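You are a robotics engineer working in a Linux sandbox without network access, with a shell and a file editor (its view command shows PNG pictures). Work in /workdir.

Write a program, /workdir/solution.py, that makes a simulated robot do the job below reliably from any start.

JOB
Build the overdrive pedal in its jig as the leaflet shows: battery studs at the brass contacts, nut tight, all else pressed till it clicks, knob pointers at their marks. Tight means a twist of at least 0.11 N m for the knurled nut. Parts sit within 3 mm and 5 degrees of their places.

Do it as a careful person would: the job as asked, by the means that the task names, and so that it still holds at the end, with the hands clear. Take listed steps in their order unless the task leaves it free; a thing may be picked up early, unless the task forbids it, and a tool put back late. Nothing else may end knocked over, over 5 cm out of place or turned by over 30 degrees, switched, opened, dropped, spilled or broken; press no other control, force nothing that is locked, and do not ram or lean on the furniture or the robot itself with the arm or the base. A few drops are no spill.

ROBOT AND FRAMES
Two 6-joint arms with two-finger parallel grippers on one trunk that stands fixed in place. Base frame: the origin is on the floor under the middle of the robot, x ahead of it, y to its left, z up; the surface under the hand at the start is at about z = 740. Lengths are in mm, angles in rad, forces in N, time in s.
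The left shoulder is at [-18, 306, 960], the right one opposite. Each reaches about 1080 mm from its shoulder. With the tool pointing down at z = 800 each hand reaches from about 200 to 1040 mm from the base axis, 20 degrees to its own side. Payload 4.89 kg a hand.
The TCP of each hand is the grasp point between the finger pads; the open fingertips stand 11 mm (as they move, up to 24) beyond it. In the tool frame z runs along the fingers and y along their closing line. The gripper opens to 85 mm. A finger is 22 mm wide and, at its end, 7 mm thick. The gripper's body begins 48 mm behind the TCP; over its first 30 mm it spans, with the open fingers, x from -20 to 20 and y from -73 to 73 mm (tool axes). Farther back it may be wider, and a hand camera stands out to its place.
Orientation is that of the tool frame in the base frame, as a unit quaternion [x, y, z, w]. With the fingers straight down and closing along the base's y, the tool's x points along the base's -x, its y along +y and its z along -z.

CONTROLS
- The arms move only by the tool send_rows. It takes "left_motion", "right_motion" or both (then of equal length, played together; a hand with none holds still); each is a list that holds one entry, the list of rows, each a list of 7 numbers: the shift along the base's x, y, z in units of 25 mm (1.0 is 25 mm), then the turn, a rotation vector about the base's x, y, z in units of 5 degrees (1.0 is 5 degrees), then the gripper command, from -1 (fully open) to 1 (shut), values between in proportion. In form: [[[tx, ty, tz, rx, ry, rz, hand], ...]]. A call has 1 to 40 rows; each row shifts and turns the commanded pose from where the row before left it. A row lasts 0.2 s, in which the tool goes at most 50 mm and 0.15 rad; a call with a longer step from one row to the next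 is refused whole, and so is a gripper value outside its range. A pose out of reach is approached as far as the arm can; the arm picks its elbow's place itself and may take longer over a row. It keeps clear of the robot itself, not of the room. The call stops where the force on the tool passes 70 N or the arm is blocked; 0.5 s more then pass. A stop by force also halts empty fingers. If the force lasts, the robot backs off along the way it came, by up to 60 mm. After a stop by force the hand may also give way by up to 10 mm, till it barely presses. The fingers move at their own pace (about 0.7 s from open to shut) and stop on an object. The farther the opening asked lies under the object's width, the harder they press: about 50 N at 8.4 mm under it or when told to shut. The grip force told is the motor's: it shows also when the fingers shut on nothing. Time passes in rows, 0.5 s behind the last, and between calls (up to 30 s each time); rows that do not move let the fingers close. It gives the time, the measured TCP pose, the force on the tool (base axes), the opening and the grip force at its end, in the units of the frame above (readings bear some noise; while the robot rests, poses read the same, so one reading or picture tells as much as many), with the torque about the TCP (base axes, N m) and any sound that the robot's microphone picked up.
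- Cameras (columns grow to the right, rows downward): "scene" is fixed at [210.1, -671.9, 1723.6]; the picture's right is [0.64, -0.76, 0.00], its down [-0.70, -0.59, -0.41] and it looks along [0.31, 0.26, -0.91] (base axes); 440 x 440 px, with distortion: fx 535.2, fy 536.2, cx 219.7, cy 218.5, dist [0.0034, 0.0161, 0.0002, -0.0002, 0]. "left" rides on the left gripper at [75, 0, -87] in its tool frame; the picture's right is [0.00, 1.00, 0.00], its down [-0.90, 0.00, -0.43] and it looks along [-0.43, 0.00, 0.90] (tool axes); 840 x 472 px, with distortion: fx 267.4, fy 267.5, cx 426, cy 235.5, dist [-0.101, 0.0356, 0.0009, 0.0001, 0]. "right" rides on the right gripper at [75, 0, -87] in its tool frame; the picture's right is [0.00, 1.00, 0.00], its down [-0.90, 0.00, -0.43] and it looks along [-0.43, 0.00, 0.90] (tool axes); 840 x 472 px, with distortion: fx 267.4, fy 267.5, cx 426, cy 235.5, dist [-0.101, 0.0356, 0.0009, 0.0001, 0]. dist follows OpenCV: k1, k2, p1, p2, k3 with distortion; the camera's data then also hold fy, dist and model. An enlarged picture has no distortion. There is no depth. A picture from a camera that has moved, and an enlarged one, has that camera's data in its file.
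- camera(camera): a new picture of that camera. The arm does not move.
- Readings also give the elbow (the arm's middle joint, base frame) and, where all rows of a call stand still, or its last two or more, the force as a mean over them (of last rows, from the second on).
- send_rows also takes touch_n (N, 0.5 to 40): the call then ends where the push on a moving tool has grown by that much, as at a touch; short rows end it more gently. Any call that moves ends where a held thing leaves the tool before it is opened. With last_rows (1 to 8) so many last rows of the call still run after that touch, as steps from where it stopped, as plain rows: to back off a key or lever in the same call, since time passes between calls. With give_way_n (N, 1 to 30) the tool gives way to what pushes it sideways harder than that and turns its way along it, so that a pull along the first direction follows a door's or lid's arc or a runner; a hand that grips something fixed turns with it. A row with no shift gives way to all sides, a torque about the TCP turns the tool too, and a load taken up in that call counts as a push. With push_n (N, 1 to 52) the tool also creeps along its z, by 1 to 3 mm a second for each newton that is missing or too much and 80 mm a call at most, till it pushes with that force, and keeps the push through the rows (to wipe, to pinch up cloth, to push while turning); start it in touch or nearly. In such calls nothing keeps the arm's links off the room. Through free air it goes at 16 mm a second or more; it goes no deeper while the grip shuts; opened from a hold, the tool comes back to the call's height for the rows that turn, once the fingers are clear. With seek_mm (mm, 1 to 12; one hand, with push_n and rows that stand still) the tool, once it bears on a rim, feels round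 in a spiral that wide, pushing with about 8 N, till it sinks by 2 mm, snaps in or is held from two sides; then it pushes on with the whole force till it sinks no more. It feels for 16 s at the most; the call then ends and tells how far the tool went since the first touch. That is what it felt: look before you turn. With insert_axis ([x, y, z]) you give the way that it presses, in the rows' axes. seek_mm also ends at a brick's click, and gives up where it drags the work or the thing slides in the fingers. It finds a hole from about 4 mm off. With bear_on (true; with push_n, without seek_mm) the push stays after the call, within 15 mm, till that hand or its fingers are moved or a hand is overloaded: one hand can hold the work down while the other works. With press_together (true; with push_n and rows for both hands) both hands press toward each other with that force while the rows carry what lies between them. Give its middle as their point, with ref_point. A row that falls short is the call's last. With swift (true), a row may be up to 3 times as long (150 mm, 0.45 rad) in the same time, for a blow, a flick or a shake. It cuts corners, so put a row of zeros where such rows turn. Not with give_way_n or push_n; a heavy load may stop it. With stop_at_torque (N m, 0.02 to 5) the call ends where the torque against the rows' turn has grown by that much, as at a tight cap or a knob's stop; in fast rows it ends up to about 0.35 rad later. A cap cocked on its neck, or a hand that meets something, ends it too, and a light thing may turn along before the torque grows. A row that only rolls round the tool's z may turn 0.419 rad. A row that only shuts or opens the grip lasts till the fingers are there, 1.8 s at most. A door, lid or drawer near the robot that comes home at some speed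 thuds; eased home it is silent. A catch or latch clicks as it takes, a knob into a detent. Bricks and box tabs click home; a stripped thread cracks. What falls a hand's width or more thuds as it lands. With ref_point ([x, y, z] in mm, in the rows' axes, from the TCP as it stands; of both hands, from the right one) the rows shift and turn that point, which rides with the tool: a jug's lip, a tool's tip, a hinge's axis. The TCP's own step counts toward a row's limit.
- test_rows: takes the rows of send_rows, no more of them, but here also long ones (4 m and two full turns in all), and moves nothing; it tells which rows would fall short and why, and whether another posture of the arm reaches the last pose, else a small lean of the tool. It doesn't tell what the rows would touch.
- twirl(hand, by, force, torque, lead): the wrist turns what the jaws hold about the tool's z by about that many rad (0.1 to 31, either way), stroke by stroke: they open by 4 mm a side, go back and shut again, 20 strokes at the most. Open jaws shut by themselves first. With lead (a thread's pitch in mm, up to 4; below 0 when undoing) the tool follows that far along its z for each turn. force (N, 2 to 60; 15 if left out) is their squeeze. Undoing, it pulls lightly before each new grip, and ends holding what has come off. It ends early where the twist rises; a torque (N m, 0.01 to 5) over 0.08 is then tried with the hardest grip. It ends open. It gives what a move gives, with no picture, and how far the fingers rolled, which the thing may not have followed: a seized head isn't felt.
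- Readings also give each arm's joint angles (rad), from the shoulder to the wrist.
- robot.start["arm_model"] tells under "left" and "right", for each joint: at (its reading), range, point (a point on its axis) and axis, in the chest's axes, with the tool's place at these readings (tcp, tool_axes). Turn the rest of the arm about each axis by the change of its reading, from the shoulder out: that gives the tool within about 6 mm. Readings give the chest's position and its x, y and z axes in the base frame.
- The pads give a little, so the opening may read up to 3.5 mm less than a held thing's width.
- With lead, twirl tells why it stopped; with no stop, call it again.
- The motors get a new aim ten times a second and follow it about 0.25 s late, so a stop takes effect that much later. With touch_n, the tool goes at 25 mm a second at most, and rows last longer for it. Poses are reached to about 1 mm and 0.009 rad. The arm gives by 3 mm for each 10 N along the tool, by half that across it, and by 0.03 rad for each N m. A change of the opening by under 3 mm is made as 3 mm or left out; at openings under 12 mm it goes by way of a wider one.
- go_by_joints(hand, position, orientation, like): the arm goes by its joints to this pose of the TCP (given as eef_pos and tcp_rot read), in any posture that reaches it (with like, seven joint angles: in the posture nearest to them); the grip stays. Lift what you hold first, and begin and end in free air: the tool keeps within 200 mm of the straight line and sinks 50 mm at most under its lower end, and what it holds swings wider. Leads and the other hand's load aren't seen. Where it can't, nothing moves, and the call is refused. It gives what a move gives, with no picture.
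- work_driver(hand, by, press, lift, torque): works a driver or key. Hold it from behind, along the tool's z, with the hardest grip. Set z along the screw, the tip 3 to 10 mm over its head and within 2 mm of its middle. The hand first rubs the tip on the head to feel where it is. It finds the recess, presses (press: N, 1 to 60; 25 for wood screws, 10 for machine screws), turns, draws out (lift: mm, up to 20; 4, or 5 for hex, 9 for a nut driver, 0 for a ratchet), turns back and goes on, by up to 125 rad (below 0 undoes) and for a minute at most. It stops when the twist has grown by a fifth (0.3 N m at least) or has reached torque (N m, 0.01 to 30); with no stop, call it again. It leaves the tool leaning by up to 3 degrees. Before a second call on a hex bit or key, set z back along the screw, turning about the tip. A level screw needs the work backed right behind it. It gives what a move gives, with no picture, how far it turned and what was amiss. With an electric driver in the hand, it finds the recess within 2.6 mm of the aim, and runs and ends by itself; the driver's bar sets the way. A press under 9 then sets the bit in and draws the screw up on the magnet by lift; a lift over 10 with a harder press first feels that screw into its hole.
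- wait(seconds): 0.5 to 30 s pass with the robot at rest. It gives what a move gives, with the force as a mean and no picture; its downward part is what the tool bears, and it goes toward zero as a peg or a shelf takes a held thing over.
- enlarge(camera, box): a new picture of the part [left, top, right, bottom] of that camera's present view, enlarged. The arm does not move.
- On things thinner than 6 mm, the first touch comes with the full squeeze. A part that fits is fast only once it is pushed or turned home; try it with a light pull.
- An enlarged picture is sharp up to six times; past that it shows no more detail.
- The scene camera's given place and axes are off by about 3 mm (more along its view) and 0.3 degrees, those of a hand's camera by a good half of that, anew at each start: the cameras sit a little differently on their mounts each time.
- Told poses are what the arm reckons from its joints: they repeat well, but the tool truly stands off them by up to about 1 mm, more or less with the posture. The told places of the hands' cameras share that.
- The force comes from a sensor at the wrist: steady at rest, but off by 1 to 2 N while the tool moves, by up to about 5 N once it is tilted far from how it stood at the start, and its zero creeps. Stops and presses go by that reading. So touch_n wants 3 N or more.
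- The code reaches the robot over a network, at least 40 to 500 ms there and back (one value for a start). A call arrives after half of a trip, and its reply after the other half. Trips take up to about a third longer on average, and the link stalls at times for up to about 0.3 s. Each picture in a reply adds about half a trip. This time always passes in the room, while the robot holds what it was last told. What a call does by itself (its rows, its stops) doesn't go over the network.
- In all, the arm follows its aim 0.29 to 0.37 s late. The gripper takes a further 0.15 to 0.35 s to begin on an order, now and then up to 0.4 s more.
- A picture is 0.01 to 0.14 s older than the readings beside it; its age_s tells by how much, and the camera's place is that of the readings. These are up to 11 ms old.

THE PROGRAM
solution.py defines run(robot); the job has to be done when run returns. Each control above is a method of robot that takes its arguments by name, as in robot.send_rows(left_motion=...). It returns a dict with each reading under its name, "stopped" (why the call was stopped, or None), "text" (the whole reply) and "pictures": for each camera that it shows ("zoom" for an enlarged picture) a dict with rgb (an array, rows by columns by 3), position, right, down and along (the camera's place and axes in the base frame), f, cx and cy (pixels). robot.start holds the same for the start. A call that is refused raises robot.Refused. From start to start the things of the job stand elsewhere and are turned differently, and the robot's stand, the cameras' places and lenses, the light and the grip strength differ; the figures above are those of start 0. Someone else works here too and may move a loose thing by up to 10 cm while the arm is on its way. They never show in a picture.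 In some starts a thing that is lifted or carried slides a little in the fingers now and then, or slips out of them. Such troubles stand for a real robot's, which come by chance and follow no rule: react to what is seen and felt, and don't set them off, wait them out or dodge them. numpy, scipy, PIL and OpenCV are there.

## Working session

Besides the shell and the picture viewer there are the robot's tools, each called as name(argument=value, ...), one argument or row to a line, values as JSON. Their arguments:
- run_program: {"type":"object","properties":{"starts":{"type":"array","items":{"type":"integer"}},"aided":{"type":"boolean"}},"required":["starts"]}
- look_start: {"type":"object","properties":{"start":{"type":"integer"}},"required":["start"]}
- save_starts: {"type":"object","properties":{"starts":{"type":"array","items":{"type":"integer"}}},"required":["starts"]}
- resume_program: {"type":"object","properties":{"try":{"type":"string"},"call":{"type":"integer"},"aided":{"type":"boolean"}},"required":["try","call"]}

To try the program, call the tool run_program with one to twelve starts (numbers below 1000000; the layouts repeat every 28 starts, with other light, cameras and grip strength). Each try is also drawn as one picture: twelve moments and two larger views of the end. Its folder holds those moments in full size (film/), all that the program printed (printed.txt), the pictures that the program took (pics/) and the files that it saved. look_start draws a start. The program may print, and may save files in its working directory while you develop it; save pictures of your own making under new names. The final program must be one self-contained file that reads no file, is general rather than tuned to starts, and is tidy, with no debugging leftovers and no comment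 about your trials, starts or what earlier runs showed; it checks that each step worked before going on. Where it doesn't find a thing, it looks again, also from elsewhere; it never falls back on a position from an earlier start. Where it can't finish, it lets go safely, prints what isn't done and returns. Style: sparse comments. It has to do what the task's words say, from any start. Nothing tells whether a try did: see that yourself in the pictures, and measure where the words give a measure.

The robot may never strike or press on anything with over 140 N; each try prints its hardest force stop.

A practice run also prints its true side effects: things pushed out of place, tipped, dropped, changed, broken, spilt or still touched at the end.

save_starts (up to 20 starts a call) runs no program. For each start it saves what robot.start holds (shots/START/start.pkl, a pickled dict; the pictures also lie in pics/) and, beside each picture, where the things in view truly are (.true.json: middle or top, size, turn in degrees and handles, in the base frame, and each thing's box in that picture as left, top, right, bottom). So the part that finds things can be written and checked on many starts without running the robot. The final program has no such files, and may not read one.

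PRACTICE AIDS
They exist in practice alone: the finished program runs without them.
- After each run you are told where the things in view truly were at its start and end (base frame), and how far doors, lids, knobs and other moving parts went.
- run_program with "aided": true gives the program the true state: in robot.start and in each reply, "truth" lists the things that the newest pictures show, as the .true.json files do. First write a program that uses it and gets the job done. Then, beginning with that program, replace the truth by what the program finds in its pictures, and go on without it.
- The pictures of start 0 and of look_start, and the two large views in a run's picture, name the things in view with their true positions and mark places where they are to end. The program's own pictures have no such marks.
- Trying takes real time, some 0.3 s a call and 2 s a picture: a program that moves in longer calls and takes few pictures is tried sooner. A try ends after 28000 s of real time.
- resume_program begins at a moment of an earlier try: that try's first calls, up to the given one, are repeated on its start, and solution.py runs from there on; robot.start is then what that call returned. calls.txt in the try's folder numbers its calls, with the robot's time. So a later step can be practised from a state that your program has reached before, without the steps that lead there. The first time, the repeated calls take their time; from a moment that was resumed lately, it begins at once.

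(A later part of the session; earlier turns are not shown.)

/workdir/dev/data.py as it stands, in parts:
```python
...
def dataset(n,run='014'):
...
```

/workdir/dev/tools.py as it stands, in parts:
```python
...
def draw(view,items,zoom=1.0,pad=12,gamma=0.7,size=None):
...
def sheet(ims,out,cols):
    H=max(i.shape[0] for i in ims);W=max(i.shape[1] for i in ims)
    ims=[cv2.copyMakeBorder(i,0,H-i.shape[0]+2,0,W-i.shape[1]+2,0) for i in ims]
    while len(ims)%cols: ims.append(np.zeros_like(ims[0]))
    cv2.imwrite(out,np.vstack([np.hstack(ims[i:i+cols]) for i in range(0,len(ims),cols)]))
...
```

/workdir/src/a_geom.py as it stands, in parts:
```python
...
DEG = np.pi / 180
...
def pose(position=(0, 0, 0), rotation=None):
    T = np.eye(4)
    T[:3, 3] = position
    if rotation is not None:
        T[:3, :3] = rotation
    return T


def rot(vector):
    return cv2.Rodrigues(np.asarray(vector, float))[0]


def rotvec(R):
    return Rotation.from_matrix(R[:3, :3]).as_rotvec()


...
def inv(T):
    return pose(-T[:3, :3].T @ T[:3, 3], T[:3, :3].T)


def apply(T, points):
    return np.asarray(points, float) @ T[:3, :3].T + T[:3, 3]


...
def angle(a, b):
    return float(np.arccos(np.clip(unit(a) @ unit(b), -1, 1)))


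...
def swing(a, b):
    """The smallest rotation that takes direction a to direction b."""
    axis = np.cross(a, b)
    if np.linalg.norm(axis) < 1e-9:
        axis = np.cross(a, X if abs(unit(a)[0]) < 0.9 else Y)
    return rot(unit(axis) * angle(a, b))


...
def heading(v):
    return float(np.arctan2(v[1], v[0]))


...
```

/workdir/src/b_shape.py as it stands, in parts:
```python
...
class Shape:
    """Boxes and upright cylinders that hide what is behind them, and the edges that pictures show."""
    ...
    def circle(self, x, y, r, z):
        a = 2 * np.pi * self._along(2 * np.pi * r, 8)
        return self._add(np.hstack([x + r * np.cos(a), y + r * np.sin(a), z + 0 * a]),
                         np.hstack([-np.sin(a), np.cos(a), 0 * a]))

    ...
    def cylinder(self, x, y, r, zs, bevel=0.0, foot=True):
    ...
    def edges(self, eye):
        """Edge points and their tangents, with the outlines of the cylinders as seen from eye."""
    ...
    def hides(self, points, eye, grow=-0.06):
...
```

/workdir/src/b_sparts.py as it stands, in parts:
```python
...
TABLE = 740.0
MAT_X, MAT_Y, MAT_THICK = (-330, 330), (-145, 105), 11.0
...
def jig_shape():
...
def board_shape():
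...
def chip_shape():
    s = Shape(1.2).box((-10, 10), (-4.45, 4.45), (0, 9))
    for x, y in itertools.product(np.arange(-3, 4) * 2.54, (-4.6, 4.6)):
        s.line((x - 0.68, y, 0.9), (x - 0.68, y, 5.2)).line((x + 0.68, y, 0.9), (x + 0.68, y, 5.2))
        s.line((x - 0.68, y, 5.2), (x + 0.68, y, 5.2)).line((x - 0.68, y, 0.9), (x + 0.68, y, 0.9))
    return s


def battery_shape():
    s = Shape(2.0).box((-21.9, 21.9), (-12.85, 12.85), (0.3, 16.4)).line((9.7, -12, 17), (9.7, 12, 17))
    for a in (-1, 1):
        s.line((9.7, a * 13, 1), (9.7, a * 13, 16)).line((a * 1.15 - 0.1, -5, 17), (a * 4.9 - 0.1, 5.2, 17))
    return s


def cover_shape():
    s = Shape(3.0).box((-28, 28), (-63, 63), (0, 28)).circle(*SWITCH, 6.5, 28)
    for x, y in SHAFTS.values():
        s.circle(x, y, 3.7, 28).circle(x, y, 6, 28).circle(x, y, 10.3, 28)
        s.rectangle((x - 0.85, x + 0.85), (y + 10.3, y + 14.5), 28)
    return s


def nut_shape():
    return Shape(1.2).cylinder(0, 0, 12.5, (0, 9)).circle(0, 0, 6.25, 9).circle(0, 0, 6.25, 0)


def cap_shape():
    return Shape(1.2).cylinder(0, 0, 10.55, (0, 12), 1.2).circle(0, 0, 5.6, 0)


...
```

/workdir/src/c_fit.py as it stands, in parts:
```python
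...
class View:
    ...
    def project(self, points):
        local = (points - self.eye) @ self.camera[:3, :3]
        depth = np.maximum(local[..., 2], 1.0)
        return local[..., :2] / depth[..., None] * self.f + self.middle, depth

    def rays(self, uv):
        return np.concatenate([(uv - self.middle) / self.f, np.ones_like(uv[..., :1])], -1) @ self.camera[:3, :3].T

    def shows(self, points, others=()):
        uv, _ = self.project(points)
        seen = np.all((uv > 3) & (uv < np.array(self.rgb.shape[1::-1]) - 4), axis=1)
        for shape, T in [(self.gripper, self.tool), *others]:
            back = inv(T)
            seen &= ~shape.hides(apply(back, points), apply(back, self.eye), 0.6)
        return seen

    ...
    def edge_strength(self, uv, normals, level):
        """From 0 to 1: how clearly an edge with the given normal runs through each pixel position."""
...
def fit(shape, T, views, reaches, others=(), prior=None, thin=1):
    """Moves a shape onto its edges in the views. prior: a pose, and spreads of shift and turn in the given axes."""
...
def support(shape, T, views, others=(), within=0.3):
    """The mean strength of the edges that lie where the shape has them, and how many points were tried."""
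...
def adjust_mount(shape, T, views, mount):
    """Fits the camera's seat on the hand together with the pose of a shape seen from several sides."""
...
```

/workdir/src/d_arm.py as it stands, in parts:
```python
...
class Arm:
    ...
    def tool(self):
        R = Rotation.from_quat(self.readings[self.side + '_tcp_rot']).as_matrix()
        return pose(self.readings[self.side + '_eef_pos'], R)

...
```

```bash
cd /workdir && cat src/e_bench.py dev/tools.py dev/data.py dev/truth.py dev/mock.py dev/collect2.py tmp/t1.py tmp/t3.py build.py py; cat dev/phys.py dev/e3.py
```

```text
# ---------------------------------------------------------------- the bench and moving over it

class Bench:
    """What is known of the table and the things on it, and safe moves among them."""

    def __init__(self, robot):
        readings = dict(robot.start)
        self.arms = [Arm(robot, side, readings) for side in ('right', 'left')]
        self.arm = None
        self.jig = self.leaflet = None
        self.mat, self.built = mat_shape(), jig_shape()
        self.parts = []
        self.load = None

    def gaps(self, points, without=None):
        """How far each point is from everything on the table, one part left out."""
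        if self.jig is None:
            return points[:, 2] - TABLE - LEAFLET[2]
        local = apply(inv(self.jig), points)
        gaps = [local[:, 2] + MAT_THICK, self.mat.distance(local), self.built.distance(local)]
        if self.leaflet is None:
            beside, before, up = -1e3, MAT_Y[1] - local[:, 1], local[:, 2] + MAT_THICK
        else:
            x, y, up = apply(inv(self.leaflet), points).T
            beside, before = np.abs(x) - LEAFLET[0], np.abs(y) - LEAFLET[1]
        slope = unit((LEAFLET[2], LEAFLET[1]))
        gaps.append(np.maximum(np.maximum(beside, up - LEAFLET[2]), before * slope[0] + up * slope[1]) - 4)
        for part in self.parts:
            if part is not without and part.pose is not None and not part.fitted:
                gaps.append(part.shape.distance(apply(inv(part.pose), points)) - part.doubt)
        return np.min(gaps, axis=0)

    def clearance(self, arm, T, width):
        """The least gap around the arm, its hand and what it carries."""
        if not arm.kin.reaches(T, 0.5):
            return -np.inf
        hand, links = hand_balls(width), arm.kin.balls(T)
        points = np.vstack([hand[:, :3], finger_points(width)[::3]] + ([] if self.load is None else [self.load]))
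        gaps = self.gaps(np.vstack([links[:, :3], apply(T, points)]))
        gaps[:len(links) + len(hand)] -= np.r_[links[:, 3], hand[:, 3]]
        return gaps.min()

    def lowest(self, T, width):
        return apply(T, finger_points(width) if self.load is None else self.load)[:, 2].min()

    def travel(self, goal, width=None):
        """Goes to a pose by the first clear way: rising, crossing and sinking, perhaps by way of the mat's front."""
        arm = self.arm
        start, span = arm.aim, max(arm.width, width or 0)
        needed = min(12, self.clearance(arm, start, arm.width) - 1, self.clearance(arm, goal, span) - 1)
        floor = TABLE + MAT_THICK + 52
        near = np.linalg.norm((goal - start)[:2, 3]) < 15
        for more, detour in itertools.product((0, 40, 100, 200, 300), (None, start, goal)):
            ends = [shifted(T, Z * (more + (0 if near else max(floor - self.lowest(T, span), 0)))) for T in (start, goal)]
            if detour is not None:
                if self.jig is None:
                    continue
                front = (*apply(self.jig, (0, MAT_Y[0], 0))[:2], max(T[2, 3] for T in ends))
                ends[1:1] = [pose(front, T[:3, :3]) for T in (start, goal)] if detour is start else [pose(front, goal[:3, :3])]
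            ways = [T for T, before in zip(ends + [goal], [start] + ends) if np.abs(T - before).max() > 1e-3]
            poses = arm.route(ways or [goal], 45.0)
            if all(self.clearance(arm, T, span) >= needed for T in poses):
                break
        else:
            raise Trouble('no clear way was found')
        if width is not None:
            arm.grip = float(np.clip(1 - width / 42.5, -1, 1))
        reply = arm.send(poses)
        if reply['stopped'] or np.linalg.norm((arm.tool - goal)[:3, 3]) > 6:
            raise Trouble(f'a move ended early: {reply["stopped"]}')

    def use(self, arm):
        """Makes one arm the working one, with the other folded out of its way."""
        if arm is self.arm:
            return
        self.arm = next(a for a in self.arms if a is not arm)
        outward = np.sign(self.arm.kin.base[1]) * 50 * DEG
        self.travel(pose(self.arm.kin.base + 420 * level(outward) + Z * 190, hand_axes(outward / 2)))
        self.arm = arm

    def stand(self, arm, eyes, yaws, leans):
        """The first pose that is within reach and clear, with the camera at one of the given points."""
        for lean, eye, yaw in itertools.product(leans, eyes, yaws):
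            T = arm.eye_at(eye, yaw, lean * DEG)
            if arm.kin.reaches(T) and self.clearance(arm, T, 85) > 15:
                return T
        return None


import sys,json,glob,time
sys.path.insert(0,'/workdir')
from solution import *
def load(f,mount,width=85,seat=None):
    p=json.load(open(f[:-4]+'.json')); p['rgb']=cv2.imread(f)[...,::-1].copy()
    c=camera_pose(p); tool=c@inv(mount)
    v=View(p,c if seat is None else tool@seat,tool,width); v.name=f.split('/')[-1][:3]; return v
def draw(view,items,zoom=1.0,pad=12,gamma=0.7,size=None):
    im=(255*(view.rgb[...,::-1]/255.)**gamma).astype(np.uint8)
    trs=[]
    for it in items:
        t=Trace(view,it[0],it[1],it[2] if len(it)>2 else ())
        if len(t.points): t.lay(it[1]); trs.append(t)
    if trs:
        uv=np.vstack([t.uv for t in trs]); lo=np.maximum(uv.min(0)-pad,0).astype(int); hi=(uv.max(0)+pad).astype(int)
    else: lo=np.array([0,0]); hi=np.array(im.shape[1::-1])
    im=im[lo[1]:hi[1],lo[0]:hi[0]]
    if size: zoom=size/max(im.shape[:2])
    im=cv2.resize(im,None,fx=zoom,fy=zoom,interpolation=cv2.INTER_CUBIC)
    for k,t in enumerate(trs):
        for u in t.uv:
            q=((u-lo+0.5)*zoom-0.5)*16; cv2.circle(im,(int(q[0]),int(q[1])),14,[(255,0,255),(0,255,0),(0,128,255)][k%3],-1,cv2.LINE_AA,4)
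    return im
def sheet(ims,out,cols):
    H=max(i.shape[0] for i in ims);W=max(i.shape[1] for i in ims)
    ims=[cv2.copyMakeBorder(i,0,H-i.shape[0]+2,0,W-i.shape[1]+2,0) for i in ims]
    while len(ims)%cols: ims.append(np.zeros_like(ims[0]))
    cv2.imwrite(out,np.vstack([np.hstack(ims[i:i+cols]) for i in range(0,len(ims),cols)]))
def show(T): return f'{np.round(T[:3,3],2)} yaw {np.degrees(heading(T[:3,0])):.2f} tilt {np.degrees(angle(T[:3,2],Z)):.2f}'
def refine_dims(make,P,T,views,free,its=6,reach=(1.5,1.2,1,0.8,0.6,0.6)):
    P=dict(P)
    for it in range(its):
        s=make(P); T=fit(s,T,views,[reach[it]],prior=(pose(T[:3,3],swing(T[:3,2],Z)@T[:3,:3]),(20,20,0.001,.001,.001,.4),np.eye(3)))
        H=np.eye(len(free)+3)*0.5; g=np.zeros(len(free)+3)
        for v in views:
            eye=apply(inv(T),v.eye); p0,t0=s.edges(eye)
            tr=Trace(v,s,T); idx=[int(np.argmin(np.abs(p0-p).sum(1))) for p in tr.points]
            off,st=tr.search(T,reach[it]); pull=tr.pull()
            J=[]
            for k in free:
                Q=dict(P); Q[k]+=1e-4; p1,_=make(Q).edges(eye)
                J.append((((p1-p0)[idx]/1e-4)@T[:3,:3].T*pull).sum(1))
            J=np.column_stack(J+[pull[:,0],pull[:,1],np.cross(tr.world-T[:3,3],pull)[:,2]]); W=J.T*trust(off,st,reach[it]*1.5); H+=W@J; g+=W@off
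        d=np.linalg.solve(H,g)
        for k,x in zip(free,d): P[k]+=x
        T=shifted(turn(Z*d[-1],T[:3,3])@T,(d[-3],d[-2],0))
    return P,T
import glob,re,ast,json,pickle
from dev.tools import *
def dataset(n,run='014'):
    d=f'/workdir/runs/{run}_start{n}'; st=pickle.load(open(f'/workdir/shots/{n%28}/start.pkl','rb'))
    class R: start=st
    A=Arm(R,'right',dict(st))
    files=[f for f in sorted(glob.glob(d+'/pics/*.png')) if not f.split('/')[-1].startswith('000')]
    L=[l for l in open(d+'/printed.txt')]; P=[l for l in L if l.startswith('PIC')]
    out=dict(wide=[],tile=[],jig=[],part={},arm=A)
    assert len(P)==len(files),(len(P),len(files))
    for l,f in zip(P,files):
        tag=l.split()[1]
        if tag=='wide':
            p=json.load(open(f[:-4]+'.json')); p['rgb']=cv2.imread(f)[...,::-1].copy(); v=whole_view(p,camera_pose(p)@inv(A.told_mount),85)
        else: v=load(f,A.told_mount)
        v.file=f
        if tag=='part':
            t=ast.literal_eval(l[l.index('{'):l.rindex('}')+1]); out['part'].setdefault(t['name'],[t,[]])[1].append(v)
        else: out[tag].append(v)
    T=[l for l in L if l.startswith('TRUTH')]
    from dev.truth import all_truth
    out['truth']=ast.literal_eval(T[0][6:]) if T else all_truth()[n]
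    t=out['truth']['pedal base plate']; out['J']=flat(*t['centre'][:2],751,t['yaw']*DEG)
    return out
SETS=[0,2,4,5,6,8,9,11,12,14,16,19]
import re,ast,numpy as np
def all_truth():
    out={}; cur=None
    for l in open('/workdir/tmp/all.txt'):
        if l.startswith('=='): cur=out.setdefault(int(l.split()[1]),{}); continue
        m=re.match(r'\s+([a-z \-]+?) (\[.*?\]) (\[.*?\]|None) (\S+) (\S+) (.*)',l)
        if m: cur[m[1]]=dict(centre=ast.literal_eval(m[2]),size=ast.literal_eval(m[3]),yaw=ast.literal_eval(m[4]),tilt=ast.literal_eval(m[5]))
    return out
# kinematic stand-in for the robot: perfect tracking, blank pictures
import pickle,numpy as np,copy
from scipy.spatial.transform import Rotation as Ro
from dev.truth import all_truth
class Mock:
    class Refused(Exception): pass
    def __init__(s,n):
        s.start=pickle.load(open(f'/workdir/shots/{n}/start.pkl','rb')); s.r={k:v for k,v in s.start.items() if k!='pictures'}
        T=all_truth()[n]; s.start['truth']=[dict(v,name=k) for k,v in T.items()]; s.n=0
    def send_rows(s,**k):
        for side in ('left','right'):
            for row in k.get(side+'_motion',[[]])[0]:
                assert np.linalg.norm(row[:3])<=2.001 and (np.linalg.norm(row[3:6])*np.pi/36<=0.1501 or np.linalg.norm(row[:3])<1e-6),row
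                s.r[side+'_eef_pos']=np.array(s.r[side+'_eef_pos'])+25*np.array(row[:3])
                s.r[side+'_tcp_rot']=(Ro.from_rotvec(np.array(row[3:6])*np.pi/36)*Ro.from_quat(s.r[side+'_tcp_rot'])).as_quat()
                s.r[side+'_grip_width']=42.5*(1-row[6]); s.r['t']+=0.2
        s.r['t']=round(s.r['t']+0.7,1); s.n+=1
        return dict(s.r)
    def camera(s,camera): return dict(s.r,pictures={camera:s.start['pictures'][camera],'zoom':s.start['pictures'][camera]})
    def enlarge(s,camera,box): return s.camera(camera)
def run(robot):
    B=Bench(robot); rd=B.arms[0].readings
    TR={t['name']:t for t in robot.start['truth']}
    def upd():
        for t in rd.get('truth',[]): TR[t['name']]=t
    LAY=LAYOUT[min(LAYOUT,key=lambda k:np.abs(np.array(k)-robot.start['left_eef_pos']).sum())]
    J=flat(LAY[0],LAY[1],751,LAY[2]*DEG); far=heading(J[:3,1])
    B.jig=J
    A=B.arms[0]; B.use(A); n=0
    def log(tag,*a): print('PIC',tag,*a,'|',round(A.width,1),rd['t'])
    for x in (-160,160):
        T=B.stand(A,[apply(J,(x*k,y,400)) for k in (1,.6) for y in (-180,-230)],[far],(10,20,30))
        B.travel(T,85)
        A.call('camera',camera='right'); log('wide'); upd()
        for p in itertools.product((-300,0,300),(-105,115)):
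            A.view(apply(J,(*p,0)),135); log('tile'); upd()
    t=TR['pedal leaflet']; B.leaflet=flat(*t['centre'][:2],740,t['yaw']*DEG)
    for yaw,eye in ((-60,(-110,-65,180)),(0,(0,-30,220)),(60,(110,-65,180))):
        T=B.stand(A,[apply(J,eye)],[far+yaw*DEG],(0,10,20,30))
        if T is None: print('no stand',yaw); continue
        B.travel(T); A.view(J[:3,3],85); log('jig'); upd()
    names=['circuit board','amplifier chip','block battery','pedal cover','knurled nut','foot switch cap','red knob','blue knob','yellow knob']
    names=sorted([k for k in names if k in TR],key=lambda k:-apply(inv(J),TR[k]['centre'])[0])
    for k in names:
        rad={'circuit board':60,'pedal cover':75,'block battery':36}.get(k,22)
        if not (TR[k]['tilt']>3 or 'chip' in k or (hash((round(TR[k]['centre'][0]),7))%3==0)): continue
        for side in (1,-1):
            c=np.array(TR[k]['centre'])
            yaws=[far,far+.5,far-.5,far+1,far-1]
            T=None
            for lean in (0,12,24,36):
                for yaw in yaws:
                    if T is None: T=B.stand(A,[c+rot(Z*yaw)@(-50-2.5*lean,side*105,175)],[yaw],(lean,))
            if T is None: print('no stand',k); continue
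            try: B.travel(T)
            except Trouble as e: print(k,e); continue
            A.view(c,rad); upd(); log('part',k,TR[k])
    print('TRUTH',TR)
import sys,pickle,time
from dev.tools import *
from dev.truth import all_truth
TR=all_truth()
def plain_view(p):
    K=np.array([[p['f'],0,p['cx']-0.5],[0,p.get('fy',p['f']),p['cy']-0.5],[0,0,1]]); K2=K.copy(); K2[1,1]=p['f']
    return View(dict(p,rgb=cv2.undistort(p['rgb'],K,np.array(p.get('dist',[0,0,0,0.])),None,K2)),camera_pose(p),pose((0,0,9000)),85)
def find_mat(view,cell=5.0):
    xs,ys=np.arange(50,1400,cell),np.arange(-1100,800,cell)
    g=np.stack([*np.meshgrid(xs,ys),np.full((len(ys),len(xs)),751.)],-1)
    uv,d=view.project(g); rgb=np.log(sample(cv2.GaussianBlur(view.rgb,(0,0),0.8),uv).astype(np.float32)+20)
    ok=(d>50)&np.all((uv>1)&(uv<np.array(view.rgb.shape[1::-1])-2),-1)
    f=rgb[...,0]*2-rgb[...,2]
    soft=lambda a:cv2.GaussianBlur(a.astype(np.float32),(0,0),40/cell)
    f=np.tanh(4*(f-soft(f*ok)/(soft(ok)+1e-3)))*ok
    f=f.astype(np.float32)
    r=int(390/cell); o=np.stack(np.meshgrid(np.arange(-r,r+1)*cell,np.arange(-r,r+1)*cell),-1)
    best=[]
    for yaw in np.arange(0,360,3)*DEG:
        x,y=np.moveaxis(o@rot(Z*yaw)[:2,:2],-1,0)
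        out=np.maximum(np.abs(x)-330,np.abs(y+20)-125); jig=np.maximum(np.abs(x)-30,np.abs(y)-65)
        k=np.sign(out)*(np.abs(out)<25)-2*np.sign(jig)*(np.abs(jig)<15)
        k=(k/np.abs(k).sum()).astype(np.float32)
        s=cv2.filter2D(f,-1,k,borderType=cv2.BORDER_CONSTANT); i=np.unravel_index(s.argmax(),s.shape)
        best.append((float(s[i]),xs[i[1]],ys[i[0]],round(np.degrees(wrap(yaw)))))
    return max(best)
for s in range(28):
    d=pickle.load(open(f'shots/{s}/start.pkl','rb')); t=TR[s].get('pedal base plate',{}); t0=time.time()
    print(s,t.get('centre'),t.get('yaw'),[tuple(float(v) for v in np.round(find_mat(plain_view(d['pictures'][c])),2)) for c in ('scene','left','right')],round(time.time()-t0,1))
from dev.data import *
def mosaic(views,J,cell=0.8):
    xs,ys=np.arange(-470,470,cell),np.arange(240,-230,-cell)
    g=apply(J,np.stack([*np.meshgrid(xs,ys),np.full((len(ys),len(xs)),0.)],-1))
    out=np.zeros(g.shape,np.float32); best=np.zeros(g.shape[:2])
    for v in views:
        uv,_=v.project(g); m=np.minimum(uv,np.array(v.rgb.shape[1::-1])-1-uv).min(-1)
        k=m>best; out[k]=sample(v.rgb,uv)[k]; best=np.maximum(best,m)
    return out.astype(np.uint8)
ims=[]
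for n in (4,12):
    D=dataset(n)
    for k in (0,6): ims.append(cv2.resize(mosaic(D['tile'][k:k+6],D['J'])[...,::-1],None,fx=.8,fy=.8,interpolation=cv2.INTER_AREA))
sheet(ims,'tmp/m.png',2)
import glob,sys
s=''.join(open(f).read() for f in sorted(glob.glob('src/*.py')))
for f in sys.argv[1:]: s+='\n'+open(f).read()
open('solution.py','w').write(s)
#!/bin/bash
cd /workdir; PYTHONPATH=$PYTHONPATH:/workdir exec python3 "$@"
import time
def show(T): return f'{np.round(T[:3,3],2)} yaw {np.degrees(heading(T[:3,0])):.1f} tilt {np.degrees(angle(T[:3,2],Z)):.1f}'
def extra(r):
    return ' | '.join(l for l in r['text'].split('\n') if not l.startswith(('left','right_','chest','t:','right joints')))+f" [t {r['t']} F {r['right_wrist_force']} w {r['right_grip_width']} ff {r['right_finger_force']}]"
def run(robot):
    rd=dict(robot.start); L,A=Arm(robot,'left',rd),Arm(robot,'right',rd)
    TR={t['name']:t for t in robot.start['truth']}
    def tp(n):
        for t in rd.get('truth',[]): TR[t['name']]=t
        t=TR[n]; return flat(*t['centre'][:2],t['foot_top_z'][0],t['yaw']*DEG)
    L.move(pose((450,150,1080),hand_axes(0)),step=48)
    J=tp('pedal base plate'); jig=jig_shape(); V=[]
    for yaw,sl,lean in ((-70,35,5),(0,5,-10),(70,35,5)):
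        A.move(A.viewpoint(J[:3,3],220,yaw*DEG,sl*DEG,lean*DEG)); V.append(A.view(J[:3,3],85))
    J,A.mount=adjust_mount(jig,J,V,A.mount); print('jig',show(J),np.round(A.mount[:3,3],2))
    built=jig_shape()
    def go(*g,**k):
        r=A.move(*g,**k); A.aim=shifted(A.aim,(A.tool-A.aim)[:3,3]*0.6); return r
    plan=[('circuit board',board_shape(),(0,-14.3,0),(0,0,12),(0,-17.5,8),18,X,6.5,45),
          ('amplifier chip',chip_shape(),(0,0,0),(0,1.3,16.5),(0,0,3.5),20,X,3,14),
          ('block battery',battery_shape(),(-1,0,0),(-1,-43.8,4.5),(1,0,11.5),46,X,11,30),
          ('pedal cover',cover_shape(),(0,0,0),(0,0,4.5),(0,0,17),56,X,51,70),
          ('knurled nut',nut_shape(),(0,0,0),(0,-17.5,32.5),(0,0,1.5),25,X,23,18),
          ('foot switch cap',cap_shape(),(0,0,0),(0,-17.5,46),(0,0,2),21,X,9,16),
          ('red knob',knob_shape(),(0,0,0),(-15,46,33.5),(0,0,4),16.3,Y,13,14),
          ('blue knob',knob_shape(),(0,0,0),(15,46,33.5),(0,0,4),16.3,Y,13,14),
          ('yellow knob',knob_shape(),(0,0,0),(0,20,33.5),(0,0,4),16.3,X,13,14)]
    for n,shape,off,seat,gp,w,ax,travel,rad in plan:
        print('=====',n,rd['t'])
        rnd=n in('knurled nut','foot switch cap')
        for attempt in range(3):
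            T0=tp(n); T=T0@pose(off); S=J@pose(seat)
            if rnd: T[:3,:3]=S[:3,:3]
            best=None
            for s in (1,-1):
              for sy in ((0,np.pi) if 'chip' in n else (0,)):
                G=pose(np.array(gp)+Z*fingertip(w),np.column_stack([np.cross(ax*s,-Z),ax*s,-Z])); S2=S@turn(Z*sy)
                if A.kin.reaches(T@G) and A.kin.reaches(S2@G):
                    c=abs(A.kin.inverse(T@G)[5])+abs(A.kin.inverse(S2@G)[5])
                    if best is None or c<best[0]: best=(c,G,S2)
            _,G,S=best
            A.grip=1-(w+9)/42.5
            go(shifted(A.aim,Z*max(0,850-A.aim[2,3])),shifted(T@G,Z*(850-(T@G)[2,3])),shifted(T@G,Z*40))
            v=A.view(apply(T,shape.points.mean(0)),rad)
            if np.abs(tp(n)-T0).max()<2: break
            print('moved')
        T=fit(shape,T,[v],[3,2,1.2,.7],prior=(T,(3,3,.3,.01,.01,.05),np.eye(3))); print('seen',show(T),support(shape,T,[v]))
        go(shifted(T@G,Z*12)); r=go(T@G,touch_n=8,step=5)
        r=A.set_width(0); print('grip',extra(r)); H=inv(A.tool)@T
        up=max(850,(S@G)[2,3]+travel+20)
        go(shifted(A.aim,Z*(up-A.aim[2,3])),shifted(S@G,Z*(up-(S@G)[2,3])),shifted(S@G,Z*(travel+5)))
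        v=A.view(apply(A.tool@H,shape.points.mean(0)),max(rad,45))
        P=fit(shape,v.tool@H,[v],[2,1.2,.7],prior=(v.tool@H,(2,.3,.5,.01,.05,.02),v.tool[:3,:3])); H2=inv(v.tool)@P
        print('held shift',show(inv(H)@H2),support(shape,P,[v]))
        J2=fit(built,J,[v],[1.5,1,.6],others=[(shape,P)],prior=(J,(.7,.7,.2,.002,.002,.005),np.eye(3))); print('jig shift',show(inv(J)@J2),support(built,J2,[v],[(shape,P)]))
        S=J2@inv(J)@S
        if rnd: S=S@turn(Z*heading((inv(S)@P)[:3,0]))
        goal=S@inv(H2); A.aim=A.tool
        def rel(): return show(inv(S)@A.tool@H2)
        r=go(shifted(goal,Z*(travel+2))); print('hover',rel())
        r=A.move(shifted(goal,-Z*2),touch_n=6,step=2.5); print('touch',rel(),extra(r))
        if 'nut' in n:
            r=A.send([A.aim]*3,push_n=8); print('push',rel(),extra(r))
            for i in range(3):
                r=A.call('twirl',hand='right',by=31,force=20,torque=0.15,lead=1.5); A.aim=A.tool; print('twirl',rel(),extra(r))
                if (inv(S)@A.tool@H2)[2,3]<1: break
            A.grip=1-(w+6)/42.5
        else:
            for f in (15,45):
                r=A.send([A.aim]*5,push_n=f); print('push',f,rel(),extra(r))
            A.set_width(w+5)
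        go(shifted(A.aim,Z*45))
        v=A.view(S[:3,3]+Z*5,max(rad,30))
        P=fit(shape,S,[v],[3,2,1.2,.7],others=[(built,J2)],prior=(S,(.3,.3,5,.05,.05,.05),np.eye(3))); print('final',show(inv(J2)@P),support(shape,P,[v],[(built,J2)]),[t for t in rd['truth'] if t['name']==n])
        built.include(shape,np.array(seat))
    go(shifted(A.aim,Z*50))
def run(robot):
    patch(robot)
    rd=dict(robot.start); A=Arm(robot,'right',rd); A.mount=pose((76.22,.14,-87.78),A.mount[:3,:3]); A.grip=1
    J=flat(516.8,-520.5,751.2,-90.1*DEG)
    def rel(): return np.round(apply(inv(J),apply(A.tool,Z*fingertip(A.width))),2), round(rd['right_joint angles'][-1],2)
    def roll(a,step=0.4,**k):
        n=int(np.ceil(abs(a)/step)); T=A.aim
        return A.send([T@turn(Z*a*(i+1)/n) for i in range(n)],**k)
    q=lambda: rd['right_joint angles'][-1]
    print('start',rel())
    total=0; z0=rel()[0][2]-1.5
    centre=A.tool[:3,3].copy()
    def regrip():
        A.aim=shifted(A.tool,-Z*0.3*A.force[2])
        A.set_width(33); A.aim=A.tool
        roll(-2.9-q()); A.aim=A.tool
        A.move(pose((centre[0],centre[1],751.2+max(z0-total/6.283*1.5+2.5,36)+23.5),hand_axes(heading(-A.aim[:3,0]))))
        r=A.set_width(0); print('grip',rel(),extra(r))
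    for k in range(10):
        q0=q()
        left=z0-total/6.283*1.5-32.5
        if left>2.4:
            r=roll(2.9-q0,push_n=6,stop_at_torque=0.12); print('fwd',k,rel(),extra(r))
        else:
            while q()<2.85:
                r=roll(min(1.5,2.9-q()),step=0.1,push_n=6,stop_at_torque=0.08); print('  slow',rel(),extra(r))
                if r['stopped']: break
        total+=q()-q0; print('turns',total/6.283,'nut at',z0-total/6.283*1.5)
        if r['stopped']: break
        regrip()
    for i in range(16):
        if q()>2.8: regrip()
        r=roll(0.04,push_n=6); 
        M=[r['right_moment'][2]]+[A.call('wait',seconds=0.5)['right_moment'][2] for _ in range(1)]
        print(i,rel(),M,extra(r))
        if np.mean(M)>0.4 or 'heard' in r['text']: break
    r=A.set_width(33); print(extra(r))
    r=A.move(shifted(A.aim,Z*60)); print(extra(r))
    A.view(J[:3,3]+Z*30,50)
    print([t for t in rd['truth'] if t['name'] in ('knurled nut','pedal cover','circuit board')])
```

View /workdir/tmp/m.png

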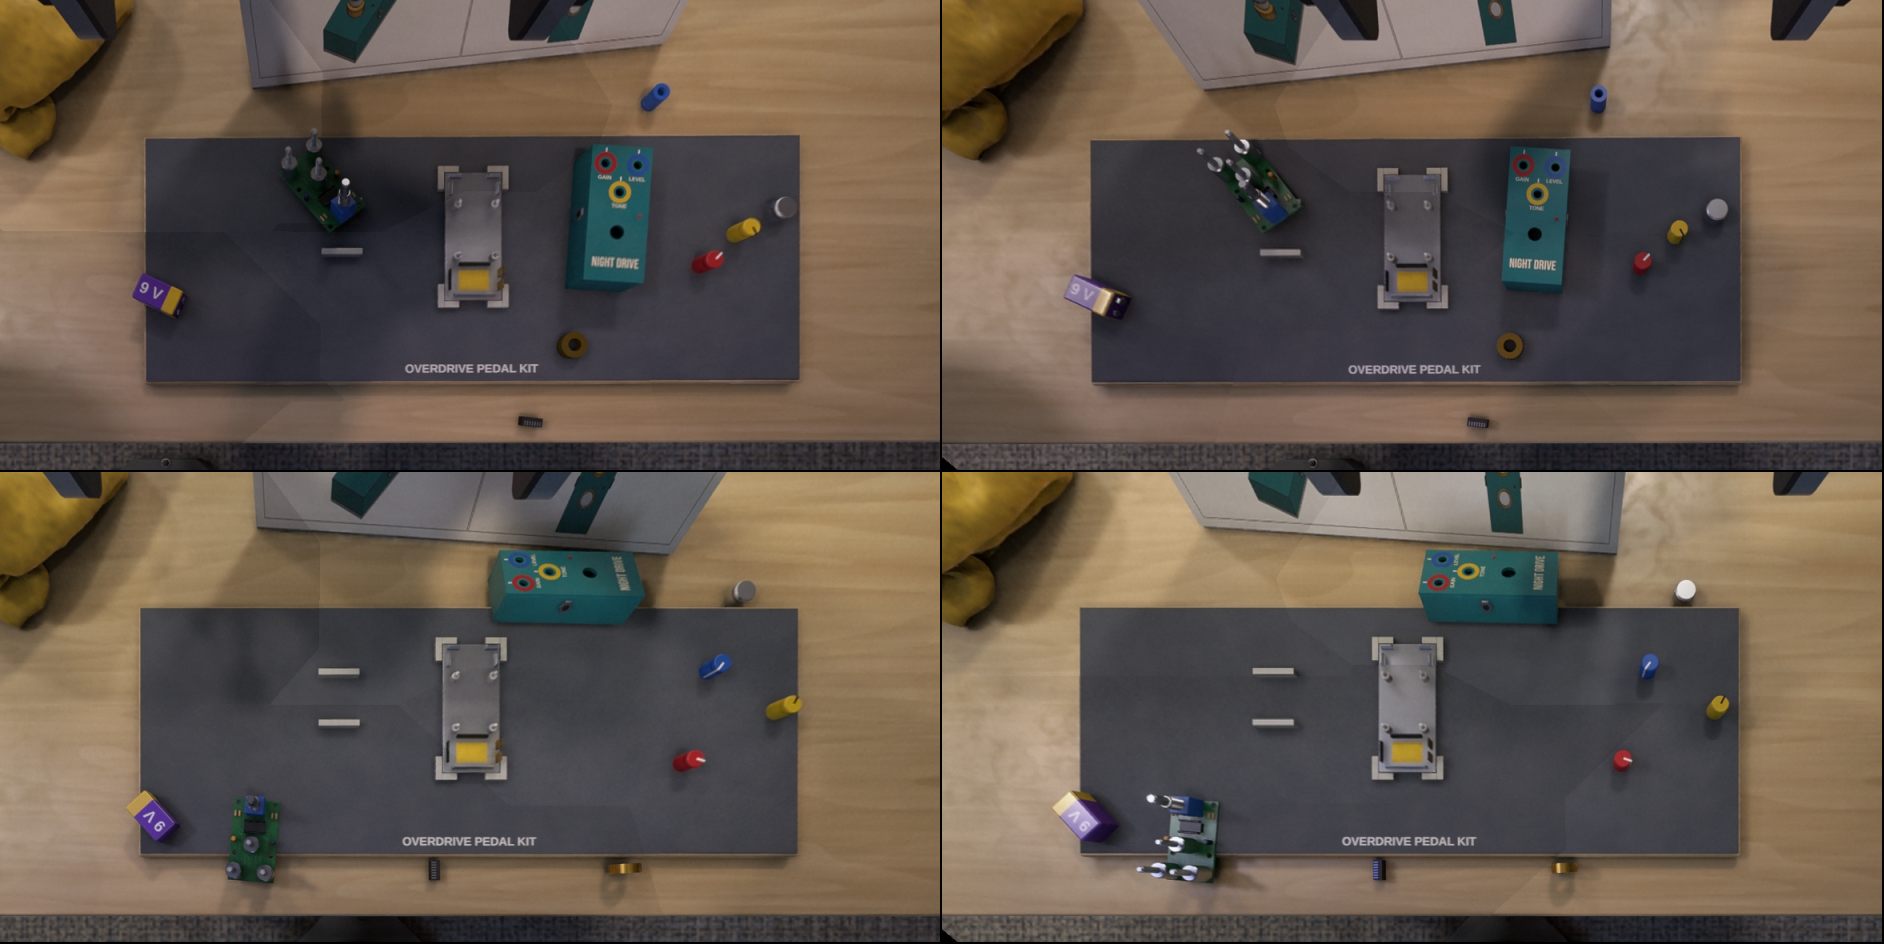

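```bash
cd /workdir && cat > src/c_match.py <<'EOF'
# ---------------------------------------------------------------- searching for a shape's pose

CLUTTER = 0.22


def edge_maps(view, centre, cell, half):
    """Edge strengths above clutter for eight directions, on a grid of cells about the image of a point."""
    middle, depth = view.project(centre)
    pitch = cell * view.f / depth
    steps = np.arange(-half, half + 1) * pitch
    uv = middle + np.stack(np.meshgrid(steps, steps), -1)
    level = int(np.clip(np.log2(pitch), 0, 3))
    seen = view.shows((view.eye + view.rays(uv) * depth).reshape(-1, 3)).reshape(uv.shape[:2])
    maps = []
    for a in np.arange(8) * np.pi / 8:
        strength = view.edge_strength(uv, np.array([[np.cos(a), np.sin(a)]]), level).astype(np.float32)
        spread = (strength + cv2.dilate(strength, np.ones((3, 3)))) / 2
        maps.append((spread - 0.5 * cv2.blur(spread, (9, 9)) - 0.7 * CLUTTER) * seen)
    return np.array(maps, np.float32), middle, pitch


def scan(shape, rotations, views, spot, reach, cell):
    """For each rotation the best score and pose of a shape that rests on the bench near a spot."""
    body = shape.points - shape.centre
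    depths = np.array([-(body @ R[2]).min() for R in rotations])
    centre = np.array([*spot[:2], TABLE + MAT_THICK / 2 + depths.mean()])
    across = np.arange(-reach, reach + 0.01, cell)
    heights = np.arange(TABLE + depths.min() - cell, TABLE + MAT_THICK + depths.max() + 2 * cell, cell) - centre[2]
    shifts = np.stack(np.meshgrid(across, across, heights), -1).reshape(-1, 3)
    margin = int(np.linalg.norm(shifts, axis=1).max() / cell * 1.3) + 1
    half = margin + int(np.linalg.norm(body, axis=1).max() / cell * 1.5) + 2
    thin = max(1, int(1.5 * cell / shape.step))
    scores = np.zeros((len(rotations), len(shifts)), np.float32)
    for view in views:
        maps, middle, pitch = edge_maps(view, centre, cell, half)
        du, dv = np.round((view.project(centre + shifts)[0] - middle) / pitch).astype(int).clip(-margin, margin).T
        windows = np.lib.stride_tricks.sliding_window_view(maps, (np.ptp(dv) + 1, np.ptp(du) + 1), (1, 2))
        for score, R in zip(scores, rotations):
            eye = shape.centre + (view.eye - centre) @ R
            points, tangents = (a[::thin] for a in shape.edges(eye))
            seen = ~shape.hides(points, eye)
            world = centre + (points[seen] - shape.centre) @ R.T
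            uv = view.project(world)[0]
            along = view.project(world + tangents[seen] @ R.T * 0.1)[0] - uv
            bins = np.round(np.arctan2(along[:, 0], -along[:, 1]) * 8 / np.pi).astype(int) % 8
            u, v = np.round((uv - middle) / pitch).astype(int).clip(margin - half, half - margin).T + half
            lengths = np.minimum(np.linalg.norm(along, axis=1) / (0.1 * pitch / cell), 1).astype(np.float32)
            score += np.tensordot(lengths, windows[bins, v + dv.min(), u + du.min()], 1)[dv - dv.min(), du - du.min()]
    lowest = centre[2] + shifts[:, 2] - depths[:, None]
    scores[(lowest < TABLE - cell) | (lowest > TABLE + MAT_THICK + 2 * cell)] = -np.inf
    return [(float(score.max()), pose(centre + shifts[score.argmax()] - R @ shape.centre, R))
            for score, R in zip(scores, rotations)]


def evidence(shape, T, views, within, others=()):
    """The length of the edges that are where the shape has them, less a charge for each that is not."""
    mean, count = support(shape, T, views, others, within)
    return (mean - CLUTTER) * count * shape.step


def attitudes(ups, step):
    """Rotations that put one of the given directions of a shape upward, at all headings."""
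    return [rot(Z * yaw) @ swing(up, Z) for up in ups for yaw in np.arange(0, 2 * np.pi - 1e-3, step)]


def around(up, *tilts):
    """A direction and rings of directions tilted from it."""
    R = swing(Z, up)
    return [up] + [R @ rot(level(a) * tilt * DEG) @ Z for tilt in tilts for a in np.arange(8) * np.pi / 4]


EOF
python3 build.py && cat > dev/calib.py <<'EOF'
from dev.data import *
import pickle,os
NAMES=['circuit board','amplifier chip','block battery','pedal cover','knurled nut','foot switch cap','red knob','blue knob','yellow knob']
def ready(n):
    D=dataset(n); A=D['arm']; J=D['J']
    if len(D['jig'])>=2: J,m=adjust_mount(jig_shape(),J,D['jig'],A.mount)
    else: m=A.mount
    for v in D['tile']+D['wide']+[v for t,vs in D['part'].values() for v in vs]: v.camera=v.tool@m
    D['J']=J; D['mount']=m
    return D
def best_tiles(D,c):
    out=[]
    for k in (0,6):
        def m(v):
            uv=v.project(np.array(c,float))[0]; return np.minimum(uv,np.array(v.rgb.shape[1::-1])-uv).min()
        out.append(max(D['tile'][k:k+6],key=m))
    return out
EOF
cat > tmp/t4.py <<'EOF'
from dev.calib import *
meridian=[rot(X*a*DEG)@Z for a in range(0,181,15)]
plainknob=Shape(1.2).cylinder(0,0,8.15,(0,15.9),0.8).circle(0,0,4.3,0)
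SPEC={'circuit board':(board_shape(),attitudes(around(Z,12),10*DEG),2.5),
 'amplifier chip':(chip_shape(),attitudes(around(Z,20)+[-Z,Y,X],12*DEG),1.0),
 'block battery':(battery_shape(),attitudes(around(Z,17),12*DEG),2.0),
 'pedal cover':(cover_shape(),attitudes(around(Z,13),7.5*DEG),3.0),
 'knurled nut':(nut_shape(),attitudes(meridian[:7],15*DEG),1.2),
 'foot switch cap':(cap_shape(),attitudes(meridian,15*DEG),1.2),
 'knob':(plainknob,attitudes(meridian,15*DEG),1.0)}
rng=np.random.default_rng(0)
for n in map(int,sys.argv[1:]):
    D=ready(n); ims=[]
    for k in NAMES:
        t=D['truth'].get(k)
        if t is None: continue
        shape,Rs,cell=SPEC['knob' if 'knob' in k else k]
        c=np.array(t['centre']); V=best_tiles(D,c); t0=time.time()
        H=sorted(scan(shape,Rs,V,c+rng.uniform(-3,3,3)*cell,6*cell,cell),key=lambda h:-h[0]); t1=time.time()
        keep=[]
        rnd=k not in NAMES[:4]
        for s,T in H:
            if all((angle(T[:3,2],U[:3,2]) if rnd else np.linalg.norm(rotvec(T@inv(U))))>0.4 for _,U in keep): keep.append((s,T))
            if len(keep)==5: break
        out=[]
        for s,T in keep:
            T=fit(shape,T,V,[2*cell,1.4*cell,1.2])
            out.append((evidence(shape,T,V,0.5),s,T))
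        out.sort(key=lambda o:-o[0]); e,s,T=out[0]
        print(n,k,'err',np.round(apply(T,shape.centre)-c,1),'yaw %.0f/%.0f tilt %.0f/%.0f'%(np.degrees(heading(T[:3,0])),t['yaw'],np.degrees(angle(T[:3,2],Z)),t['tilt']),'sup %.2f'%support(shape,T,V,(),0.5)[0],[(round(e),round(s)) for e,s,_ in out],'%.1f+%.1fs'%(t1-t0,time.time()-t1))
        ims+=[draw(v,[(shape,T)],size=200) for v in V]
    sheet(ims,f'tmp/p{n}.png',9)
EOF
./py tmp/t4.py 4 12
```

```text
4 circuit board err [ 1.5  0.3 -0.6] yaw -7/-7 tilt 7/7 sup 0.42 [(489, 84), (-154, 18), (-178, 41), (-255, 13), (-257, 15)] 0.6+0.1s
4 amplifier chip err [ 1.1  0.1 -0.8] yaw -52/-52 tilt 179/90 sup 0.69 [(177, 117), (177, 117), (146, 107), (146, 107), (132, 113)] 0.2+0.0s
4 block battery err [ 1.5  1.7 -1.6] yaw -70/-70 tilt 0/0 sup 0.45 [(148, 66), (106, 56), (69, 23), (-8, 22), (-16, 30)] 0.1+0.1s
4 pedal cover err [ 1.2 -0.8 -0.6] yaw -49/-49 tilt 1/0 sup 0.52 [(591, 150), (233, 132), (-120, 36), (-207, 39), (-300, 10)] 0.3+0.1s
4 knurled nut err [ 1.3 -0.2 -0.6] yaw 121/-136 tilt 1/0 sup 0.69 [(157, 86), (156, 102), (155, 78), (147, 75), (50, 70)] 0.1+0.0s
4 foot switch cap err [ 0.3 -0.5  0.1] yaw -168/-104 tilt 0/0 sup 0.38 [(56, 63), (52, 59), (37, 81), (23, 67), (10, 65)] 0.2+0.1s
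4 red knob err [ 1.4 -0.2  0.5] yaw -46/-88 tilt 1/0 sup 0.47 [(77, 72), (63, 49), (33, 40), (27, 54), (22, 41)] 0.2+0.0s
4 blue knob err [ 1.   0.1 -0.1] yaw 161/141 tilt 179/180 sup 0.64 [(120, 82), (112, 43), (110, 81), (53, 46), (27, 44)] 0.2+0.0s
4 yellow knob err [1.1 0.1 0.7] yaw 17/163 tilt 1/0 sup 0.51 [(90, 78), (76, 62), (74, 59), (63, 51), (18, 50)] 0.2+0.0s
12 circuit board err [0.8 0.3 4. ] yaw 85/85 tilt 0/0 sup 0.41 [(431, 155), (-151, 78), (-187, 54), (-226, 47), (-276, 54)] 0.6+0.1s
12 amplifier chip err [-0.3  0.3  2.6] yaw 0/-179 tilt 90/90 sup 0.56 [(127, 93), (83, 67), (72, 53), (63, 57), (63, 57)] 0.2+0.0s
12 block battery err [-0.7 -0.   2.8] yaw 43/42 tilt 2/0 sup 0.46 [(155, 59), (112, 47), (-8, 24), (-13, 28), (-13, 24)] 0.1+0.0s
12 pedal cover err [0.3 0.7 2.4] yaw -1/-2 tilt 17/17 sup 0.62 [(882, 156), (424, 142), (114, 69), (39, 69), (19, 48)] 0.3+0.1s
12 knurled nut err [0.7 0.6 3. ] yaw -87/-87 tilt 88/90 sup 0.57 [(100, 64), (98, 62), (3, 32), (1, 31), (0, 35)] 0.1+0.0s
12 foot switch cap err [ 0.8 -0.1  2.4] yaw -69/161 tilt 0/0 sup 0.44 [(77, 83), (57, 52), (24, 52), (21, 50), (8, 44)] 0.2+0.0s
12 red knob err [0.7 0.3 2.7] yaw -105/162 tilt 2/0 sup 0.47 [(69, 69), (54, 48), (37, 44), (29, 42), (22, 49)] 0.2+0.1s
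12 blue knob err [0.6 0.2 2.6] yaw 148/53 tilt 1/0 sup 0.57 [(109, 80), (89, 39), (78, 55), (39, 54), (25, 39)] 0.2+0.0s
12 yellow knob err [ 1.3 -0.2  2. ] yaw -92/-118 tilt 1/0 sup 0.52 [(89, 79), (81, 58), (73, 58), (37, 41), (23, 40)] 0.1+0.0s
```

```bash
cd /workdir && python3 -c "
import cv2,numpy as np
a=cv2.imread('tmp/p4.png');b=cv2.imread('tmp/p12.png');w=max(a.shape[1],b.shape[1])
cv2.imwrite('tmp/m.png',np.vstack([cv2.copyMakeBorder(i,0,0,0,w-i.shape[1],0) for i in (a,b)]))"; grep -n "chip" runs/014_start*/printed.txt | grep PIC | cut -c1-260 | head -30
```

```text
runs/014_start0/printed.txt:24:PIC part amplifier chip {'name': 'amplifier chip', 'centre': [387.0, -319.0, 755.0], 'size': [20.0, 9.0, 9.0], 'yaw': -177.0, 'tilt': 0, 'foot_top_z': [751.0, 760.0]} | 85.1 41.8
runs/014_start0/printed.txt:25:PIC part amplifier chip {'name': 'amplifier chip', 'centre': [387.0, -319.0, 755.0], 'size': [20.0, 9.0, 9.0], 'yaw': -177.0, 'tilt': 0, 'foot_top_z': [751.0, 760.0]} | 85.1 44.0
runs/014_start11/printed.txt:20:PIC part amplifier chip {'name': 'amplifier chip', 'centre': [620.0, 78.0, 755.0], 'size': [20.0, 9.0, 9.0], 'yaw': 9.0, 'tilt': 0, 'foot_top_z': [751.0, 760.0]} | 85.1 30.4
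runs/014_start11/printed.txt:21:PIC part amplifier chip {'name': 'amplifier chip', 'centre': [620.0, 78.0, 755.0], 'size': [20.0, 9.0, 9.0], 'yaw': 9.0, 'tilt': 0, 'foot_top_z': [751.0, 760.0]} | 85.1 32.4
runs/014_start12/printed.txt:24:PIC part amplifier chip {'name': 'amplifier chip', 'centre': [308.0, 12.0, 744.0], 'size': [20.0, 9.0, 9.0], 'yaw': -179.0, 'tilt': 90, 'foot_top_z': [740.0, 749.0]} | 85.1 57.5
runs/014_start12/printed.txt:25:PIC part amplifier chip {'name': 'amplifier chip', 'centre': [308.0, 12.0, 744.0], 'size': [20.0, 9.0, 9.0], 'yaw': -179.0, 'tilt': 90, 'foot_top_z': [740.0, 749.0]} | 85.1 60.5
runs/014_start14/printed.txt:28:PIC part amplifier chip {'name': 'amplifier chip', 'centre': [419.0, -573.0, 755.0], 'size': [20.0, 9.0, 9.0], 'yaw': -127.0, 'tilt': 0, 'foot_top_z': [751.0, 760.0]} | 85.2 43.2
runs/014_start14/printed.txt:29:PIC part amplifier chip {'name': 'amplifier chip', 'centre': [419.0, -573.0, 755.0], 'size': [20.0, 9.0, 9.0], 'yaw': -127.0, 'tilt': 0, 'foot_top_z': [751.0, 760.0]} | 85.2 45.3
runs/014_start16/printed.txt:20:PIC part amplifier chip {'name': 'amplifier chip', 'centre': [447.0, -532.0, 755.0], 'size': [20.0, 9.0, 9.0], 'yaw': 94.0, 'tilt': 0, 'foot_top_z': [751.0, 760.0]} | 85.0 35.5
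runs/014_start16/printed.txt:21:PIC part amplifier chip {'name': 'amplifier chip', 'centre': [447.0, -532.0, 755.0], 'size': [20.0, 9.0, 9.0], 'yaw': 94.0, 'tilt': 0, 'foot_top_z': [751.0, 760.0]} | 85.0 38.0
runs/014_start19/printed.txt:20:PIC part amplifier chip {'name': 'amplifier chip', 'centre': [682.0, -171.0, 750.0], 'size': [20.0, 9.0, 9.0], 'yaw': 36.0, 'tilt': 90, 'foot_top_z': [740.0, 760.0]} | 85.1 25.0
runs/014_start19/printed.txt:21:PIC part amplifier chip {'name': 'amplifier chip', 'centre': [682.0, -171.0, 750.0], 'size': [20.0, 9.0, 9.0], 'yaw': 36.0, 'tilt': 90, 'foot_top_z': [740.0, 760.0]} | 85.1 26.8
runs/014_start2/printed.txt:22:PIC part amplifier chip {'name': 'amplifier chip', 'centre': [548.0, -372.0, 755.0], 'size': [20.0, 9.0, 9.0], 'yaw': -163.0, 'tilt': 0, 'foot_top_z': [751.0, 760.0]} | 85.2 37.5
runs/014_start2/printed.txt:23:PIC part amplifier chip {'name': 'amplifier chip', 'centre': [548.0, -372.0, 755.0], 'size': [20.0, 9.0, 9.0], 'yaw': -163.0, 'tilt': 0, 'foot_top_z': [751.0, 760.0]} | 85.2 40.5
runs/014_start4/printed.txt:24:PIC part amplifier chip {'name': 'amplifier chip', 'centre': [683.0, -213.0, 744.0], 'size': [20.0, 9.0, 9.0], 'yaw': -52.0, 'tilt': 90, 'foot_top_z': [740.0, 749.0]} | 85.2 43.0
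runs/014_start4/printed.txt:25:PIC part amplifier chip {'name': 'amplifier chip', 'centre': [683.0, -213.0, 744.0], 'size': [20.0, 9.0, 9.0], 'yaw': -52.0, 'tilt': 90, 'foot_top_z': [740.0, 749.0]} | 85.2 45.0
runs/014_start8/printed.txt:28:PIC part amplifier chip {'name': 'amplifier chip', 'centre': [455.0, -570.0, 755.0], 'size': [20.0, 9.0, 9.0], 'yaw': 155.0, 'tilt': 0, 'foot_top_z': [751.0, 760.0]} | 85.3 61.0
runs/014_start8/printed.txt:29:PIC part amplifier chip {'name': 'amplifier chip', 'centre': [455.0, -570.0, 755.0], 'size': [20.0, 9.0, 9.0], 'yaw': 155.0, 'tilt': 0, 'foot_top_z': [751.0, 760.0]} | 85.3 64.3
runs/014_start9/printed.txt:20:PIC part amplifier chip {'name': 'amplifier chip', 'centre': [503.0, -423.0, 755.0], 'size': [20.0, 9.0, 9.0], 'yaw': -80.0, 'tilt': 0, 'foot_top_z': [751.0, 760.0]} | 85.3 27.8
runs/014_start9/printed.txt:21:PIC part amplifier chip {'name': 'amplifier chip', 'centre': [503.0, -423.0, 755.0], 'size': [20.0, 9.0, 9.0], 'yaw': -80.0, 'tilt': 0, 'foot_top_z': [751.0, 760.0]} | 85.3 29.7
```

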